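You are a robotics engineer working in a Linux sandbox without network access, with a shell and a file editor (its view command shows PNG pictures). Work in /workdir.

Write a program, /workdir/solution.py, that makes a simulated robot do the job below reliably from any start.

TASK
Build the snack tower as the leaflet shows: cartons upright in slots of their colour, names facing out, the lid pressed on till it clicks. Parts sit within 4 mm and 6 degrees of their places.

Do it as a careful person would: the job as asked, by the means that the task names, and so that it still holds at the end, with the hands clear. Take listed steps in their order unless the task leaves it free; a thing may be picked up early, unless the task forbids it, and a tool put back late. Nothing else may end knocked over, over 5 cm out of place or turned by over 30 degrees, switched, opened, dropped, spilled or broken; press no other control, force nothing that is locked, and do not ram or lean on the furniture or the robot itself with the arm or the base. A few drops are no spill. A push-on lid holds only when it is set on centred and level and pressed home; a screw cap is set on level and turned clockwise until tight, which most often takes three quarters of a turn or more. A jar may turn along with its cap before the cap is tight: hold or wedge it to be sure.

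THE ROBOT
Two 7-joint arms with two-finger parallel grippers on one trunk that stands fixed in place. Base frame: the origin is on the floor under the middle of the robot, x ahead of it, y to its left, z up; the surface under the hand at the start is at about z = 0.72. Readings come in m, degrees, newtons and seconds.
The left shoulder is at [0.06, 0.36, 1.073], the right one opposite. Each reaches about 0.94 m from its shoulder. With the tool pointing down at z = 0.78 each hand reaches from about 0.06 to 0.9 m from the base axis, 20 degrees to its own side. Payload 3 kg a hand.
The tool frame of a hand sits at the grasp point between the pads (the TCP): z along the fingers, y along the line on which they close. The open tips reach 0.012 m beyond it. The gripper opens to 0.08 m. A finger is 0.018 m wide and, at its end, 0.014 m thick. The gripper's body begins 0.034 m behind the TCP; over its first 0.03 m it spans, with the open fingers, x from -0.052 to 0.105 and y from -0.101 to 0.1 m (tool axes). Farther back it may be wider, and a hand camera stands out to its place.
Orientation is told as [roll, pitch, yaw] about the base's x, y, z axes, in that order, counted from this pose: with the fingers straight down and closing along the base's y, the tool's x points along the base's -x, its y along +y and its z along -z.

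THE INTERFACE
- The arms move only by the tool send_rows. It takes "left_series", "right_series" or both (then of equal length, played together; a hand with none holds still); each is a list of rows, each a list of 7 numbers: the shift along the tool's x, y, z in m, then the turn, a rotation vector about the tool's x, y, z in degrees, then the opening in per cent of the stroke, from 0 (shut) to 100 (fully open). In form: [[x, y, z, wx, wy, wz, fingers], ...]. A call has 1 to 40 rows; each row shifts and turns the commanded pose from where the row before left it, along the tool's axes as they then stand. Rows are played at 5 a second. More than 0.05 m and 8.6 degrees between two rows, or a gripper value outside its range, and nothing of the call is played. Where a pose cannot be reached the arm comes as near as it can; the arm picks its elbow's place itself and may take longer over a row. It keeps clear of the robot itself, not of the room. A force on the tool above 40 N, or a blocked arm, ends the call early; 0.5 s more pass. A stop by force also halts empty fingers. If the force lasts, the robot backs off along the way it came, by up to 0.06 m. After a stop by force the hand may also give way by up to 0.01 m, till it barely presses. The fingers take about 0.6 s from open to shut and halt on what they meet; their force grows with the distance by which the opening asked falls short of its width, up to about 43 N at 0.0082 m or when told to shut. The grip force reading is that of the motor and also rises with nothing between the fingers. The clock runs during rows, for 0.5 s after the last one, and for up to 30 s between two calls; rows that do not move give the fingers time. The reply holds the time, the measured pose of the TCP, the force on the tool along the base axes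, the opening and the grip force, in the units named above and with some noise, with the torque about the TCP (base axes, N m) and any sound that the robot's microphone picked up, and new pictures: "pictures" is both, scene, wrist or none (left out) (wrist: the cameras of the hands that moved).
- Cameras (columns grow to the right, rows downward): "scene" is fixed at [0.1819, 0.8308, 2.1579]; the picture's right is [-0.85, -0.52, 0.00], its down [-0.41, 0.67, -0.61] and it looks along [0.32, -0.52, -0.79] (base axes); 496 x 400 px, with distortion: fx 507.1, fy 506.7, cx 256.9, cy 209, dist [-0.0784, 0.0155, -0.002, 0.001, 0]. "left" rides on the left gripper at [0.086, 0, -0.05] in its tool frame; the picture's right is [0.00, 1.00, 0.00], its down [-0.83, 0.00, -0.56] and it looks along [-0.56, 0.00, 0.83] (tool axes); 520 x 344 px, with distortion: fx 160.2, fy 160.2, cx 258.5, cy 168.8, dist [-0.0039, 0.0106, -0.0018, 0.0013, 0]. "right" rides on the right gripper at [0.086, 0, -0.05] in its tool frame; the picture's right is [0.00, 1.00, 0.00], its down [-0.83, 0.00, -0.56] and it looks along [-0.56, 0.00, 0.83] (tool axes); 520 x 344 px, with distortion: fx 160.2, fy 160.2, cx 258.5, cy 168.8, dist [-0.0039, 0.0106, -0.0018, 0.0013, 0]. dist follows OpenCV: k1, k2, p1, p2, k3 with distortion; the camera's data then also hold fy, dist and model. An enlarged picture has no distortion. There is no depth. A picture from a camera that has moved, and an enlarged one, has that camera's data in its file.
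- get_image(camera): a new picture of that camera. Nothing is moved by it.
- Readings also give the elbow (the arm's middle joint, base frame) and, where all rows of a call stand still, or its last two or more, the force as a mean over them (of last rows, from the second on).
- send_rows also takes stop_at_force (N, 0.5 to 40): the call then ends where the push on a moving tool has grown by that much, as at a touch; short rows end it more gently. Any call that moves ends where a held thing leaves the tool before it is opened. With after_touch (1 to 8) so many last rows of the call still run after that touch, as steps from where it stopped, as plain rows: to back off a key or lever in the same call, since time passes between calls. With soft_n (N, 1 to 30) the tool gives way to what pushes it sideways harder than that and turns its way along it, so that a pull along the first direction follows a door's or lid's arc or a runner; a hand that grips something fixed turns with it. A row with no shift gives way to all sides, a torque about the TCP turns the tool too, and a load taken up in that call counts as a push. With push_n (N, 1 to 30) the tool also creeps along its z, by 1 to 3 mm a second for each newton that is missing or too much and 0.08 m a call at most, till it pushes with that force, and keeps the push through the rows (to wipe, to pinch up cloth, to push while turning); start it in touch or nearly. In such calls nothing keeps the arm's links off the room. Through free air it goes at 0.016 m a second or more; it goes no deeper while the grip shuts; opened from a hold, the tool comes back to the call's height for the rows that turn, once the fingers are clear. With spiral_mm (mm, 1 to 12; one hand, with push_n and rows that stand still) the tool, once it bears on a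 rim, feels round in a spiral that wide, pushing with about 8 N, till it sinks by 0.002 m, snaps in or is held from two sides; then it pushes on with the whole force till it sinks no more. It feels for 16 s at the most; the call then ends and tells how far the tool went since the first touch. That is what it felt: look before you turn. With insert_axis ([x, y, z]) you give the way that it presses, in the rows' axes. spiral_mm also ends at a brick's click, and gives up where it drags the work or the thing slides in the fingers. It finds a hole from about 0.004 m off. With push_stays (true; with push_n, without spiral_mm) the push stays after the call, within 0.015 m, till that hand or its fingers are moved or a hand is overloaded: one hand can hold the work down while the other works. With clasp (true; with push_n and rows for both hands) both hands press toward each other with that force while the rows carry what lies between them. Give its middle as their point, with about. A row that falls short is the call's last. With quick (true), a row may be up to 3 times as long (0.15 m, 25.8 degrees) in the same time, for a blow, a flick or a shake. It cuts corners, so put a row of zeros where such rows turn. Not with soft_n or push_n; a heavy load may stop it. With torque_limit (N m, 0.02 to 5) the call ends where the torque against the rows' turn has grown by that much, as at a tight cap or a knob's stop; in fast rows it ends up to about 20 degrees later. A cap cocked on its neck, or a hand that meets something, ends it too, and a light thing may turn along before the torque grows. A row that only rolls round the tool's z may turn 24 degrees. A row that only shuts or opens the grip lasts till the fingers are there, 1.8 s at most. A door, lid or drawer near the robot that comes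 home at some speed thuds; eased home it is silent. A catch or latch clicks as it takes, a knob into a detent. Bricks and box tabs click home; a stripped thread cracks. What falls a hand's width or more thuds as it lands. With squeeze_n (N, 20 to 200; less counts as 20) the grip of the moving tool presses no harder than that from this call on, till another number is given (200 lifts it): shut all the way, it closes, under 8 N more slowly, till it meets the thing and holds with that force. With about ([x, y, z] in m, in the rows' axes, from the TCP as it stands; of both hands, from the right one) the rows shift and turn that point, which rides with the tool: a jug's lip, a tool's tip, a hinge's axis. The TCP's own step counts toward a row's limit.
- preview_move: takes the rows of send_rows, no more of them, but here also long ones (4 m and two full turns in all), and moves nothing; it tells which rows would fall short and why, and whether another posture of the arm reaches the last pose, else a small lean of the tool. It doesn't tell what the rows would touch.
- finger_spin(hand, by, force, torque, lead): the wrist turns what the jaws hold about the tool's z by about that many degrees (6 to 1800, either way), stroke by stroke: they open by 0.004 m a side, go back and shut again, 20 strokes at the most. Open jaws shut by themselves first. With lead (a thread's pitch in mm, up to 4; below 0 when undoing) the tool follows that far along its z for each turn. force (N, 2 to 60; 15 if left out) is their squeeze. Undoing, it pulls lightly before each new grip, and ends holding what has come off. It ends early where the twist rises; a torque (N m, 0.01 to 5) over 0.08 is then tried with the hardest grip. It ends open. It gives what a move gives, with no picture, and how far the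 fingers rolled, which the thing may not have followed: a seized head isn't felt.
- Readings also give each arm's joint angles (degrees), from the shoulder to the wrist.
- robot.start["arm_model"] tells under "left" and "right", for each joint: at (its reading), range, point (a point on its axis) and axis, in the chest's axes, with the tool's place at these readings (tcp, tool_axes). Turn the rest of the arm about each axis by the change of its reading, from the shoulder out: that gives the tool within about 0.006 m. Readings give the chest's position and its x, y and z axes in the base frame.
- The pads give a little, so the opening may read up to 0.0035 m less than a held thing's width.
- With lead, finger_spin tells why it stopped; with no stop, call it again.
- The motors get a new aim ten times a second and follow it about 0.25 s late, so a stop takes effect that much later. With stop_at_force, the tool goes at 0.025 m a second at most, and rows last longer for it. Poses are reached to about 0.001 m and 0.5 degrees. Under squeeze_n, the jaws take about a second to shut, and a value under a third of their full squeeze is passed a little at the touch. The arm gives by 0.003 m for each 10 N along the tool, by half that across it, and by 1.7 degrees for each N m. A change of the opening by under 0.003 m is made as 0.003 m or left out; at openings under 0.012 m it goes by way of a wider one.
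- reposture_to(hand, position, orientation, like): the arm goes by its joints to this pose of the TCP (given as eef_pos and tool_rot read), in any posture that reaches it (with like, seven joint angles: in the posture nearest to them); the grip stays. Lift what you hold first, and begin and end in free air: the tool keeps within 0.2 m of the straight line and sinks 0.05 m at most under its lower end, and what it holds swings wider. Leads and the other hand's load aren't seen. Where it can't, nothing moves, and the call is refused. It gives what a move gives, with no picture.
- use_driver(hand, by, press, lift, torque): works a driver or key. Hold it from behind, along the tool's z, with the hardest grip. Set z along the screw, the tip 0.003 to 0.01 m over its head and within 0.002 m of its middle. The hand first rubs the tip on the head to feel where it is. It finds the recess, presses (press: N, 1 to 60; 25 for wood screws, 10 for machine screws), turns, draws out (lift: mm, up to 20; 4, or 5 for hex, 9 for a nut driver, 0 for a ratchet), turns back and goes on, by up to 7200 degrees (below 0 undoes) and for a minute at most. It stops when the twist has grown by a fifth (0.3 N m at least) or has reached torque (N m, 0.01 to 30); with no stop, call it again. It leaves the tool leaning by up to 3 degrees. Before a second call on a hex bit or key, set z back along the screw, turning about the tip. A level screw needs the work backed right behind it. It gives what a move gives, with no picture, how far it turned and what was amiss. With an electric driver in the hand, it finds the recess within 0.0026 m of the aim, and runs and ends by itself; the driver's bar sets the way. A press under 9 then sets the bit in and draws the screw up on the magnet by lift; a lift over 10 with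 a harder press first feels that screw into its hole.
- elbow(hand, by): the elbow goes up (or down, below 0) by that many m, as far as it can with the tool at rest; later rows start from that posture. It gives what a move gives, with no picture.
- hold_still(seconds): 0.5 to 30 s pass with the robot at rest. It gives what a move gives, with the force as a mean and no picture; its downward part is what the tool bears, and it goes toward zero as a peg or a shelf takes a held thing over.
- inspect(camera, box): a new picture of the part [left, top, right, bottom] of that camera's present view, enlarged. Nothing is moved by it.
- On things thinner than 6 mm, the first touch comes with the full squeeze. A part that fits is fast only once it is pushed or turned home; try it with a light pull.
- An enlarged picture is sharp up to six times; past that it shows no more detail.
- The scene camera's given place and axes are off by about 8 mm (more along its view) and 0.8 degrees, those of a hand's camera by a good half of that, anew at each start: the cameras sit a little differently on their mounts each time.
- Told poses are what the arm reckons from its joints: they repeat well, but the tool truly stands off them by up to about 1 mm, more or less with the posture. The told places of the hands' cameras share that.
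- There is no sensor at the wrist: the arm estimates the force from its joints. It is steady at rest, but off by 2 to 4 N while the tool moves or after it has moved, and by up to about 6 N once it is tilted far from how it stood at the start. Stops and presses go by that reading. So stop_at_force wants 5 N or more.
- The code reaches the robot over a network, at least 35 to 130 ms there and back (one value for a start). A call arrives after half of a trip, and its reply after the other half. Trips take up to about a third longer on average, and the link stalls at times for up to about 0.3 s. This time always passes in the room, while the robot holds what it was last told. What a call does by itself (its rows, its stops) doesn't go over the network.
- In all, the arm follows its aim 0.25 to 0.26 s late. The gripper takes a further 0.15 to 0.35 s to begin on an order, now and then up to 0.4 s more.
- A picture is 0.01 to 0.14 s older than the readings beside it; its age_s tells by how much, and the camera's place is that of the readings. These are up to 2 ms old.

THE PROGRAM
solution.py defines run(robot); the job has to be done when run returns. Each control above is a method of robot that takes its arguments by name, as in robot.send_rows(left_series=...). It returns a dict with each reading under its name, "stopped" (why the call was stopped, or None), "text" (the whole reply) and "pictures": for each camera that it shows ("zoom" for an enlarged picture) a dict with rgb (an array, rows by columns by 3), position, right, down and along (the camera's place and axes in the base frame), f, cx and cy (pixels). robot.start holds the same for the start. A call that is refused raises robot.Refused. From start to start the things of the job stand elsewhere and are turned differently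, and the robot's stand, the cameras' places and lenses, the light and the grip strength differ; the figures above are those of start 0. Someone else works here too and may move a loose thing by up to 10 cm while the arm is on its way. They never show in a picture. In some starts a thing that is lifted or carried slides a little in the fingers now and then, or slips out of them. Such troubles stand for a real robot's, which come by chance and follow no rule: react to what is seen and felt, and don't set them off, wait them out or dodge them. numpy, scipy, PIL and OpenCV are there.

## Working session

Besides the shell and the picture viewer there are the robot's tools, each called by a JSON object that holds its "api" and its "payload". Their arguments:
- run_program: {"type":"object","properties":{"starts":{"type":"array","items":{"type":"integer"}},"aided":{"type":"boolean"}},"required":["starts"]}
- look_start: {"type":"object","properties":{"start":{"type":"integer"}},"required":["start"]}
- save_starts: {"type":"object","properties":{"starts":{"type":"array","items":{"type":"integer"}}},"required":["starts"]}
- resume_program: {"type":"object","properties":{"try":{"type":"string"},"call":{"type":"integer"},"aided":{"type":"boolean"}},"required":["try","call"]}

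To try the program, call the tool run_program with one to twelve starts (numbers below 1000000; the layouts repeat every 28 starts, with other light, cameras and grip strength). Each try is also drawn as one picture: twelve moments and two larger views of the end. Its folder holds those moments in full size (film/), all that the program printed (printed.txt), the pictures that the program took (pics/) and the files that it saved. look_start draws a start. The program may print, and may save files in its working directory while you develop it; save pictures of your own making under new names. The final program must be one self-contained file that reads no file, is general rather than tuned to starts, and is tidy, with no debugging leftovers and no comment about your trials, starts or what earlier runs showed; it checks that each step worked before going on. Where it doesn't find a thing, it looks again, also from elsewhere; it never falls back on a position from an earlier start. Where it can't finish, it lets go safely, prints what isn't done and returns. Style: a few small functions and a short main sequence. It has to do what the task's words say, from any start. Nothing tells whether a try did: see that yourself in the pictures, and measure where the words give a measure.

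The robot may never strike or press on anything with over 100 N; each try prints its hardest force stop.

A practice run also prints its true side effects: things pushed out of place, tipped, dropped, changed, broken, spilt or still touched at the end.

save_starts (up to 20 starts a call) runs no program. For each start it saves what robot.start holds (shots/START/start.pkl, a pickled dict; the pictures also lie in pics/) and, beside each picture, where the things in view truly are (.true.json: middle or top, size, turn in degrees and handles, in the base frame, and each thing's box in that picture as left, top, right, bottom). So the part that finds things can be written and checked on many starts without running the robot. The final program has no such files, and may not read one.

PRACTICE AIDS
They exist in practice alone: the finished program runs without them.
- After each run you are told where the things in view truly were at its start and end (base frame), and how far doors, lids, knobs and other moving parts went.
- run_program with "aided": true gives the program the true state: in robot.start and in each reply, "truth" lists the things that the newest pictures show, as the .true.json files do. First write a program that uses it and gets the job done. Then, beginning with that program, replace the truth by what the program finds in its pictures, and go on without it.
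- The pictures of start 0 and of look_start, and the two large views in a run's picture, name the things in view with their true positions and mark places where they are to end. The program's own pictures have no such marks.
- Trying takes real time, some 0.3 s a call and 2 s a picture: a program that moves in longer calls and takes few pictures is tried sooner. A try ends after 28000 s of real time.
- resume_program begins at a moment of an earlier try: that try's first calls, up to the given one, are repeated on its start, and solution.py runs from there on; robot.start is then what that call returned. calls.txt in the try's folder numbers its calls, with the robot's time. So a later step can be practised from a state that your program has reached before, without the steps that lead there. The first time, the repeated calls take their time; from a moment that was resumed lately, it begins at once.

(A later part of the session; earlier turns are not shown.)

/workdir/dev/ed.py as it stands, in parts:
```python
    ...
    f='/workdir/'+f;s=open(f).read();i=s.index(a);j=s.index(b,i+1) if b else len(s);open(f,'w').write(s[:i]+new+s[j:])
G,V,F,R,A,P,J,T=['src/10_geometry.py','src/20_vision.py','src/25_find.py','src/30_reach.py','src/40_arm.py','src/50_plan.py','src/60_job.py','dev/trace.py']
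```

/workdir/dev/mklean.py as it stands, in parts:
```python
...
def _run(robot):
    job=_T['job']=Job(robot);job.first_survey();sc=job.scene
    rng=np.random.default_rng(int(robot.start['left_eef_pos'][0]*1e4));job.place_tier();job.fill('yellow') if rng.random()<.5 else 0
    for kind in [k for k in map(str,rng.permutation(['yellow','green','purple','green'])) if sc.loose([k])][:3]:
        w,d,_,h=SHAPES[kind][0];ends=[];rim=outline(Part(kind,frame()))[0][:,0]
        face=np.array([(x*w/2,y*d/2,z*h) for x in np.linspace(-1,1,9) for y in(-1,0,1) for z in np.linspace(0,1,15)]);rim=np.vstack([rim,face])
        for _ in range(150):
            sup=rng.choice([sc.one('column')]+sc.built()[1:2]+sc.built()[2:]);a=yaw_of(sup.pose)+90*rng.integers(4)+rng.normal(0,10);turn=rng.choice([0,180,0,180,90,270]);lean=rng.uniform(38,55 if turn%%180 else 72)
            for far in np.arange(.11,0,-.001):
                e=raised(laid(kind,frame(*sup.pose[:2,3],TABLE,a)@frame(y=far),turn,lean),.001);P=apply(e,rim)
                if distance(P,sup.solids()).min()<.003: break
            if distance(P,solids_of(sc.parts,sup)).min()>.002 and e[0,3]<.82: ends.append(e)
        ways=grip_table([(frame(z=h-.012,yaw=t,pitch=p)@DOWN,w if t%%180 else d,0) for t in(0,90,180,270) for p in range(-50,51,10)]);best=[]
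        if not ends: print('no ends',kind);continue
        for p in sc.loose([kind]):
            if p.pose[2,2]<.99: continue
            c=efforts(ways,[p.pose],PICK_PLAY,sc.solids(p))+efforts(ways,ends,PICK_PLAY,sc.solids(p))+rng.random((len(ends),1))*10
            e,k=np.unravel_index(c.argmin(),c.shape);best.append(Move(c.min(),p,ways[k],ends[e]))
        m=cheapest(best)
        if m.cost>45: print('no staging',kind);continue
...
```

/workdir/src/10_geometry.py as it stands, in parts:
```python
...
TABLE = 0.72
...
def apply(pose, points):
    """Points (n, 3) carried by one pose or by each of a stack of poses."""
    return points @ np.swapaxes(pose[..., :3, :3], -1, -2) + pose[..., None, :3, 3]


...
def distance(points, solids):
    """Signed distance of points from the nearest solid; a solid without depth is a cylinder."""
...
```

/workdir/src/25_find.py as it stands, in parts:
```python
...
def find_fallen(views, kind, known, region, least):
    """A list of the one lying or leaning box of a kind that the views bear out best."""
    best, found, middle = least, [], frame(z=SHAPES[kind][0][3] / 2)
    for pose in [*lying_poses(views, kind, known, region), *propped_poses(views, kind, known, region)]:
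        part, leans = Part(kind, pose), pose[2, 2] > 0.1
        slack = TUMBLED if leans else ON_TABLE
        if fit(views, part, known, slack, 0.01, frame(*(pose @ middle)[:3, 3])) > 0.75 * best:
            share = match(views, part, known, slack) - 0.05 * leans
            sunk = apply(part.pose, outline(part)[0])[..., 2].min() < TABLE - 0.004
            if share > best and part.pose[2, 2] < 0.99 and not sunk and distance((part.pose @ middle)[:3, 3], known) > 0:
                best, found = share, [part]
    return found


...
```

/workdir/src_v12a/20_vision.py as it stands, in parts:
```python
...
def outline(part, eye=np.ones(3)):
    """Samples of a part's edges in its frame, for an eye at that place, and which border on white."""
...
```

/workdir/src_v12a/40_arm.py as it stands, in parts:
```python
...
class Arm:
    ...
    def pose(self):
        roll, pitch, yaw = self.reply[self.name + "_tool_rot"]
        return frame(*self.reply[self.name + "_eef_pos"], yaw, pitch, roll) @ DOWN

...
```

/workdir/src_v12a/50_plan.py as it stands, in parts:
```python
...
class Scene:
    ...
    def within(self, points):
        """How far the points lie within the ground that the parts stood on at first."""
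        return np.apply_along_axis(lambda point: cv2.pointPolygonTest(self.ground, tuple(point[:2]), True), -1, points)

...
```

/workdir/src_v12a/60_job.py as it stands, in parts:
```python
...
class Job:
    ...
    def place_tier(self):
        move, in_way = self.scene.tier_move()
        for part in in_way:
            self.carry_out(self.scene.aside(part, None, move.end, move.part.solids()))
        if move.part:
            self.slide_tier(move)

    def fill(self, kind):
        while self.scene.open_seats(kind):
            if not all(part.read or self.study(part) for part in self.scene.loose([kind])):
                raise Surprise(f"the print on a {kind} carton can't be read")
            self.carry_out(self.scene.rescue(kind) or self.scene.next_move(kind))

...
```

```bash
cd /workdir; python3 - <<'EOF'
p='src/25_find.py';s=open(p).read()
s=s.replace('''            sunk = apply(part.pose, outline(part)[0])[..., 2].min() < TABLE - 0.004
            if share > best and part.pose[2, 2] < 0.99 and not sunk and distance((part.pose @ middle)[:3, 3], known) > 0:
''','''            lowest, centre = apply(part.pose, outline(part)[0])[..., 2].min(), (part.pose @ middle)[:3, 3]
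            if share > best and part.pose[2, 2] < 0.99 and lowest > TABLE - 0.004 and distance(centre, known) > 0:
''')
open(p,'w').write(s)
s=open('dev/mklean.py').read()
s=s.replace("and e[0,3]<.82:","and e[0,3]<.82 and sc.within(e[:3,3])>0:").replace("job.place_tier();job.fill('yellow') if rng.random()<.5 else 0","rng.random()")
open('dev/mklean.py','w').write(s)
EOF
awk 'length>120{print FILENAME": "FNR}' src/*.py; python3 dev/mklean.py 1
```

```text
1713 solution.py
```

{"api": "run_program", "payload": {"starts": [4,10,13,17,22,7], "aided": true}}

```text
start 4: the program ran to its end; ended at 395 s after 164 calls; force stops 0; side effects: none; picture: runs/074_start4/film.png
truly, at the start (base frame, m): large round tier middle [0.708, -0.036, 0.731], turned -92.0 degrees; yellow wafer carton middle [0.602, 0.165, 0.764], turned 45.0 degrees; green cracker carton middle [0.481, -0.162, 0.764], turned -50.0 degrees; yellow wafer carton middle [0.492, 0.225, 0.764], turned 22.0 degrees; green cracker carton middle [0.587, 0.091, 0.764], turned 175.0 degrees; yellow wafer carton middle [0.478, 0.121, 0.764], turned 83.0 degrees; green cracker carton middle [0.759, 0.113, 0.764], turned 47.0 degrees; gold square column middle [0.561, 0.019, 0.771], turned 69.0 degrees; small round tier middle [0.728, -0.294, 0.762], turned -70.0 degrees; purple sweet carton middle [0.487, -0.087, 0.755], turned 100.0 degrees; purple sweet carton middle [0.669, -0.426, 0.755], turned -13.0 degrees; purple sweet carton middle [0.48, -0.325, 0.755], turned -119.0 degrees; purple sweet carton middle [0.614, -0.299, 0.755], turned -76.0 degrees; pink thank-you topper middle [0.576, -0.346, 0.78], turned -90.0 degrees; round lid with gold knob middle [0.578, -0.205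, 0.738], turned -91.0 degrees; banknote on a skewer middle [0.552, -0.5, 0.849], turned -90.0 degrees
truly, at the end (base frame, m): large round tier middle [0.708, -0.036, 0.731], turned -92.0 degrees; yellow wafer carton middle [0.517, 0.027, 0.764], turned -99.0 degrees; green cracker carton middle [0.481, -0.162, 0.764], turned -50.0 degrees; yellow wafer carton middle [0.492, 0.225, 0.764], turned 22.0 degrees; green cracker carton middle [0.587, 0.091, 0.764], turned 175.0 degrees; yellow wafer carton middle [0.478, 0.121, 0.764], turned 83.0 degrees; green cracker carton middle [0.649, 0.166, 0.764], turned -150.0 degrees; gold square column middle [0.562, 0.019, 0.772], turned 72.0 degrees; small round tier middle [0.728, -0.294, 0.762], turned -70.0 degrees; purple sweet carton middle [0.487, -0.087, 0.755], turned 100.0 degrees; purple sweet carton middle [0.669, -0.426, 0.755], turned -13.0 degrees; purple sweet carton middle [0.48, -0.325, 0.755], turned -119.0 degrees; purple sweet carton middle [0.722, 0.137, 0.755], turned -30.0 degrees; pink thank-you topper middle [0.576, -0.346, 0.78], turned -90.0 degrees; round lid with gold knob middle [0.578, -0.205, 0.738], turned -91.0 degrees; banknote on a skewer middle [0.492, -0.545, 0.849], turned -90.0 degrees
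yellow lies [([0.516, 0.027, 0.764], 20)] [array([ -0., -18.,  72.])]
  stood up, moves 0
green lies [([0.548, -0.048, 0.768], 47)] [array([ -0., -18.,  72.]), array([-43.,  -0.,  47.])]
  stood up, moves 1
purple lies [([0.555, -0.027, 0.752], 36)] [array([ -0., -18.,  72.]), array([ 0., 33., 57.])]
  stood up, moves 1
[('yellow', [0.517, 0.027, 0.764], 21)]
real 394s cpu 60s views 49

start 10: the program ran to its end; ended at 471 s after 186 calls; force stops 0; side effects: none; picture: runs/074_start10/film.png
truly, at the start (base frame, m): large round tier middle [0.752, -0.079, 0.731], turned -9.0 degrees; yellow wafer carton middle [0.587, 0.007, 0.764], turned 144.0 degrees; green cracker carton middle [0.722, 0.179, 0.764], turned -90.0 degrees; yellow wafer carton middle [0.791, 0.112, 0.764], turned -163.0 degrees; green cracker carton middle [0.516, -0.212, 0.764], turned -112.0 degrees; yellow wafer carton middle [0.58, 0.139, 0.764], turned -52.0 degrees; green cracker carton middle [0.529, -0.124, 0.764], turned 140.0 degrees; gold square column middle [0.52, -0.018, 0.771], turned 146.0 degrees; small round tier middle [0.773, -0.368, 0.762], turned -16.0 degrees; purple sweet carton middle [0.603, -0.145, 0.755], turned -1.0 degrees; purple sweet carton middle [0.598, -0.087, 0.755], turned 157.0 degrees; purple sweet carton middle [0.507, -0.292, 0.755], turned -131.0 degrees; purple sweet carton middle [0.533, -0.395, 0.755], turned -10.0 degrees; pink thank-you topper middle [0.626, -0.395, 0.78], turned -90.0 degrees; round lid with gold knob middle [0.622, -0.263, 0.738], turned -89.0 degrees; banknote on a skewer middle [0.602, -0.55, 0.849], turned -90.0 degrees
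truly, at the end (base frame, m): large round tier middle [0.752, -0.079, 0.731], turned -9.0 degrees; yellow wafer carton middle [0.735, -0.268, 0.764], turned -90.0 degrees; green cracker carton middle [0.722, 0.179, 0.764], turned -90.0 degrees; yellow wafer carton middle [0.791, 0.112, 0.764], turned -163.0 degrees; green cracker carton middle [0.513, -0.123, 0.764], turned -150.0 degrees; yellow wafer carton middle [0.58, 0.139, 0.764], turned -52.0 degrees; green cracker carton middle [0.556, -0.046, 0.764], turned 54.0 degrees; gold square column middle [0.52, -0.018, 0.771], turned 149.0 degrees; small round tier middle [0.773, -0.368, 0.762], turned -16.0 degrees; purple sweet carton middle [0.603, -0.145, 0.755], turned -1.0 degrees; purple sweet carton middle [0.598, -0.087, 0.755], turned 157.0 degrees; purple sweet carton middle [0.507, -0.292, 0.755], turned -131.0 degrees; purple sweet carton middle [0.533, -0.395, 0.755], turned -10.0 degrees; pink thank-you topper middle [0.626, -0.395, 0.78], turned -90.0 degrees; round lid with gold knob middle [0.622, -0.263, 0.738], turned -89.0 degrees; banknote on a skewer middle [0.542, -0.595, 0.849], turned -90.0 degrees
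yellow lies [([0.582, -0.046, 0.769], 43)] [array([-42.,  -0.,  48.])]
  again: the yellow is not where it was
  stood up, moves 1
green lies [([0.556, -0.046, 0.764], 24)] [array([ -0., -22.,  68.])]
  stood up, moves 0
green lies [([0.542, 0.032, 0.76], 37), ([0.556, -0.046, 0.764], 24)] [array([ 0., 35., 55.]), array([ -0., -22.,  68.])]
  stood up, moves 1
[('green ', [0.556, -0.046, 0.764], 24)]
real 459s cpu 91s views 57

start 13: the program ran to its end; ended at 486 s after 172 calls; force stops 0; side effects: none; picture: runs/074_start13/film.png
truly, at the start (base frame, m): large round tier middle [0.737, -0.011, 0.731], turned -89.0 degrees; yellow wafer carton middle [0.728, 0.243, 0.764], turned -16.0 degrees; green cracker carton middle [0.514, -0.036, 0.764], turned 140.0 degrees; yellow wafer carton middle [0.513, 0.167, 0.764], turned -37.0 degrees; green cracker carton middle [0.856, 0.143, 0.764], turned -13.0 degrees; yellow wafer carton middle [0.679, 0.113, 0.764], turned -178.0 degrees; green cracker carton middle [0.587, 0.176, 0.764], turned 105.0 degrees; gold square column middle [0.734, 0.177, 0.771], turned 158.0 degrees; small round tier middle [0.804, -0.326, 0.762], turned -89.0 degrees; purple sweet carton middle [0.652, -0.176, 0.755], turned 172.0 degrees; purple sweet carton middle [0.588, 0.018, 0.755], turned 174.0 degrees; purple sweet carton middle [0.658, -0.253, 0.755], turned 89.0 degrees; purple sweet carton middle [0.712, -0.244, 0.755], turned 100.0 degrees; pink thank-you topper middle [0.626, -0.295, 0.78], turned -90.0 degrees; round lid with gold knob middle [0.556, -0.141, 0.738], turned -93.0 degrees; banknote on a skewer middle [0.602, -0.45, 0.849], turned -90.0 degrees
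truly, at the end (base frame, m): large round tier middle [0.737, -0.011, 0.731], turned -89.0 degrees; yellow wafer carton middle [0.728, 0.243, 0.764], turned -16.0 degrees; green cracker carton middle [0.569, 0.091, 0.764], turned 1.0 degrees; yellow wafer carton middle [0.513, 0.167, 0.764], turned -37.0 degrees; green cracker carton middle [0.857, 0.142, 0.764], turned -14.0 degrees; yellow wafer carton middle [0.679, 0.113, 0.764], turned -178.0 degrees; green cracker carton middle [0.587, 0.176, 0.764], turned 105.0 degrees; gold square column middle [0.733, 0.178, 0.772], turned 159.0 degrees; small round tier middle [0.804, -0.326, 0.762], turned -89.0 degrees; purple sweet carton middle [0.652, -0.176, 0.755], turned 172.0 degrees; purple sweet carton middle [0.59, 0.019, 0.755], turned 173.0 degrees; purple sweet carton middle [0.658, -0.253, 0.755], turned 89.0 degrees; purple sweet carton middle [0.712, -0.244, 0.755], turned 100.0 degrees; pink thank-you topper middle [0.626, -0.295, 0.78], turned -90.0 degrees; round lid with gold knob middle [0.556, -0.141, 0.738], turned -93.0 degrees; banknote on a skewer middle [0.542, -0.495, 0.849], turned -90.0 degrees
green lies [([0.792, 0.165, 0.753], 55)] [array([ 2., 55., 35.])]
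  again: stopped in row 23 (left hand): the held thing left the tool; the commanded pose is now the measured one
  stood up, moves 2
green lies [([0.776, 0.153, 0.763], 27)] [array([-1., 28., 62.])]
  stood up, moves 1
staging: stopped in row 4 (left hand): the held thing left the tool; the commanded pose is now the measured one
[]
real 695s cpu 292s views 51

start 17: the program ran to its end; ended at 466 s after 178 calls; force stops 0; side effects: none; picture: runs/074_start17/film.png
truly, at the start (base frame, m): large round tier middle [0.73, -0.118, 0.731], turned -91.0 degrees; yellow wafer carton middle [0.545, -0.159, 0.764], turned -11.0 degrees; green cracker carton middle [0.506, 0.149, 0.764], turned -103.0 degrees; yellow wafer carton middle [0.858, 0.08, 0.764], turned 64.0 degrees; green cracker carton middle [0.55, 0.051, 0.764], turned -147.0 degrees; yellow wafer carton middle [0.757, 0.056, 0.764], turned 161.0 degrees; green cracker carton middle [0.637, 0.159, 0.764], turned -34.0 degrees; gold square column middle [0.618, 0.068, 0.771], turned -23.0 degrees; small round tier middle [0.782, -0.393, 0.762], turned -179.0 degrees; purple sweet carton middle [0.632, 0.001, 0.755], turned 168.0 degrees; purple sweet carton middle [0.518, -0.083, 0.755], turned -22.0 degrees; purple sweet carton middle [0.8, -0.286, 0.755], turned -107.0 degrees; purple sweet carton middle [0.581, -0.451, 0.755], turned 159.0 degrees; pink thank-you topper middle [0.626, -0.395, 0.78], turned -90.0 degrees; round lid with gold knob middle [0.644, -0.282, 0.738], turned -97.0 degrees; banknote on a skewer middle [0.602, -0.55, 0.849], turned -90.0 degrees
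truly, at the end (base frame, m): large round tier middle [0.73, -0.118, 0.731], turned -91.0 degrees; yellow wafer carton middle [0.545, -0.159, 0.764], turned -11.0 degrees; green cracker carton middle [0.587, -0.075, 0.764], turned 0.0 degrees; yellow wafer carton middle [0.858, 0.08, 0.764], turned 64.0 degrees; green cracker carton middle [0.55, 0.051, 0.764], turned -147.0 degrees; yellow wafer carton middle [0.757, 0.056, 0.764], turned 161.0 degrees; green cracker carton middle [0.748, -0.282, 0.764], turned -60.0 degrees; gold square column middle [0.618, 0.069, 0.772], turned -21.0 degrees; small round tier middle [0.782, -0.393, 0.762], turned -179.0 degrees; purple sweet carton middle [0.542, 0.155, 0.755], turned -120.0 degrees; purple sweet carton middle [0.518, -0.083, 0.755], turned -22.0 degrees; purple sweet carton middle [0.8, -0.286, 0.755], turned -107.0 degrees; purple sweet carton middle [0.581, -0.451, 0.755], turned 159.0 degrees; pink thank-you topper middle [0.626, -0.395, 0.78], turned -90.0 degrees; round lid with gold knob middle [0.644, -0.282, 0.738], turned -97.0 degrees; banknote on a skewer middle [0.542, -0.595, 0.849], turned -90.0 degrees
green lies [([0.683, 0.05, 0.77], 41)] [array([-39.,  -0.,  51.])]
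  stood up, moves 1
green lies [([0.678, 0.042, 0.77], 39)] [array([39.,  0., 51.])]
  stood up, moves 1
purple lies [([0.636, 0.12, 0.759], 39)] [array([-36.,  -0.,  54.])]
  stood up, moves 1
[]
real 494s cpu 93s views 52

start 22: the program ran to its end; ended at 354 s after 142 calls; force stops 0; side effects: none; picture: runs/074_start22/film.png
truly, at the start (base frame, m): large round tier middle [0.696, 0.03, 0.731], turned -90.0 degrees; yellow wafer carton middle [0.47, -0.061, 0.764], turned 114.0 degrees; green cracker carton middle [0.498, 0.153, 0.764], turned 75.0 degrees; yellow wafer carton middle [0.684, 0.171, 0.764], turned 170.0 degrees; green cracker carton middle [0.532, 0.008, 0.764], turned -31.0 degrees; yellow wafer carton middle [0.683, 0.282, 0.764], turned -114.0 degrees; green cracker carton middle [0.435, 0.076, 0.764], turned -65.0 degrees; gold square column middle [0.538, 0.216, 0.771], turned 84.0 degrees; small round tier middle [0.725, -0.238, 0.762], turned -95.0 degrees; purple sweet carton middle [0.455, -0.219, 0.755], turned 153.0 degrees; purple sweet carton middle [0.712, -0.14, 0.755], turned -16.0 degrees; purple sweet carton middle [0.555, 0.071, 0.755], turned -119.0 degrees; purple sweet carton middle [0.459, -0.282, 0.755], turned -71.0 degrees; pink thank-you topper middle [0.576, -0.246, 0.78], turned -90.0 degrees; round lid with gold knob middle [0.575, -0.12, 0.738], turned -90.0 degrees; banknote on a skewer middle [0.552, -0.4, 0.849], turned -90.0 degrees
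truly, at the end (base frame, m): large round tier middle [0.696, 0.03, 0.731], turned -90.0 degrees; yellow wafer carton middle [0.47, -0.061, 0.764], turned 114.0 degrees; green cracker carton middle [0.573, 0.135, 0.764], turned 0.0 degrees; yellow wafer carton middle [0.684, 0.171, 0.764], turned 170.0 degrees; green cracker carton middle [0.532, 0.008, 0.764], turned -31.0 degrees; yellow wafer carton middle [0.683, 0.282, 0.764], turned -114.0 degrees; green cracker carton middle [0.522, 0.168, 0.763], turned 163.0 degrees; gold square column middle [0.538, 0.216, 0.771], turned 85.0 degrees; small round tier middle [0.725, -0.238, 0.762], turned -95.0 degrees; purple sweet carton middle [0.577, 0.207, 0.755], turned 79.0 degrees; purple sweet carton middle [0.712, -0.14, 0.755], turned -16.0 degrees; purple sweet carton middle [0.555, 0.071, 0.755], turned -119.0 degrees; purple sweet carton middle [0.459, -0.282, 0.755], turned -71.0 degrees; pink thank-you topper middle [0.576, -0.246, 0.78], turned -90.0 degrees; round lid with gold knob middle [0.575, -0.12, 0.738], turned -90.0 degrees; banknote on a skewer middle [0.492, -0.445, 0.849], turned -90.0 degrees
purple lies [([0.577, 0.207, 0.755], 23)] [array([  0., -20.,  70.])]
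  stood up, moves 0
green lies [([0.54, 0.148, 0.769], 43)] [array([40.,  0., 50.]), array([  0., -20.,  70.])]
  stood up, moves 1
green lies [([0.522, 0.168, 0.763], 28)] [array([ 0., 26., 64.]), array([  0., -20.,  70.])]
  stood up, moves 0
[('green ', [0.522, 0.168, 0.763], 28), ('purple', [0.577, 0.207, 0.755], 22)]
real 350s cpu 56s views 44

start 7: the program ran to its end; ended at 667 s after 249 calls; force stops 0; side effects: none; picture: runs/074_start7/film.png
truly, at the start (base frame, m): large round tier middle [0.696, -0.07, 0.731], turned -90.0 degrees; yellow wafer carton middle [0.654, 0.176, 0.764], turned 108.0 degrees; green cracker carton middle [0.606, 0.17, 0.764], turned -89.0 degrees; yellow wafer carton middle [0.517, 0.083, 0.764], turned -135.0 degrees; green cracker carton middle [0.605, 0.061, 0.764], turned 164.0 degrees; yellow wafer carton middle [0.759, 0.167, 0.764], turned -33.0 degrees; green cracker carton middle [0.743, 0.067, 0.764], turned 30.0 degrees; gold square column middle [0.514, -0.001, 0.771], turned -21.0 degrees; small round tier middle [0.76, -0.4, 0.762], turned 95.0 degrees; purple sweet carton middle [0.466, -0.104, 0.755], turned -10.0 degrees; purple sweet carton middle [0.549, -0.095, 0.755], turned -7.0 degrees; purple sweet carton middle [0.475, -0.162, 0.755], turned 105.0 degrees; purple sweet carton middle [0.479, -0.359, 0.755], turned -90.0 degrees; pink thank-you topper middle [0.576, -0.345, 0.78], turned -90.0 degrees; round lid with gold knob middle [0.574, -0.226, 0.738], turned -91.0 degrees; banknote on a skewer middle [0.552, -0.5, 0.849], turned -90.0 degrees
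truly, at the end (base frame, m): large round tier middle [0.696, -0.07, 0.731], turned -90.0 degrees; yellow wafer carton middle [0.654, 0.176, 0.764], turned 108.0 degrees; green cracker carton middle [0.606, 0.17, 0.764], turned -89.0 degrees; yellow wafer carton middle [0.517, 0.083, 0.764], turned -135.0 degrees; green cracker carton middle [0.496, -0.042, 0.764], turned 156.0 degrees; yellow wafer carton middle [0.675, -0.301, 0.764], turned 0.0 degrees; green cracker carton middle [0.743, 0.067, 0.764], turned 30.0 degrees; gold square column middle [0.513, -0.001, 0.771], turned -20.0 degrees; small round tier middle [0.76, -0.4, 0.762], turned 95.0 degrees; purple sweet carton middle [0.466, -0.104, 0.755], turned -10.0 degrees; purple sweet carton middle [0.549, -0.095, 0.755], turned -7.0 degrees; purple sweet carton middle [0.75, -0.255, 0.755], turned -90.0 degrees; purple sweet carton middle [0.479, -0.359, 0.755], turned -90.0 degrees; pink thank-you topper middle [0.576, -0.345, 0.78], turned -90.0 degrees; round lid with gold knob middle [0.574, -0.226, 0.738], turned -91.0 degrees; banknote on a skewer middle [0.492, -0.545, 0.849], turned -90.0 degrees
green lies [([0.496, -0.042, 0.764], 22)] [array([ 0., 21., 68.])]
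  stood up, moves 0
purple lies [([0.568, -0.017, 0.757], 49)] [array([ 0., 21., 68.]), array([-46.,  -0.,  44.])]
  again: the hand met something on its way to the purple
  again: the purple is not where it was
  stood up, moves 2
yellow lies [([0.566, -0.008, 0.761], 35)] [array([ 0., 31., 59.]), array([ 0., 21., 68.])]
  again: the yellow is not where it was
  stood up, moves 2
[('green ', [0.496, -0.042, 0.764], 22)]
real 791s cpu 293s views 79
```

```bash
cd /workdir && ls && cat mk.sh && wc -l src/*.py && tail -n 60 dev/r15a.txt && tail -n 60 dev/r15b.txt
```

```text
__pycache__
base.py
dev
final_v10.py
final_v11.py
final_v6.py
final_v7.py
final_v8.py
final_v9.py
last.py
lay.py
mk.sh
mont.py
o.png
o0.png
o1.png
o2.png
o_green.png
o_purple.png
pics
rect.py
runs
shots
solution.py
src
src_v1
src_v10
src_v11
src_v12a
src_v2
src_v3
src_v4
src_v5
src_v6
src_v7
src_v8
src_v9
start0
v
#!/bin/bash
cd /workdir; cat src/[1-6]*.py > solution.py; [ "$1" = final ] || cat dev/trace.py >> solution.py; python3 -m py_compile solution.py && wc -l solution.py
  171 src/10_geometry.py
  188 src/20_vision.py
  268 src/25_find.py
   95 src/30_reach.py
  156 src/40_arm.py
  299 src/50_plan.py
  445 src/60_job.py
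 1622 total
bash: line 225: setsid: command not found
bash: line 225: setsid: command not found
```

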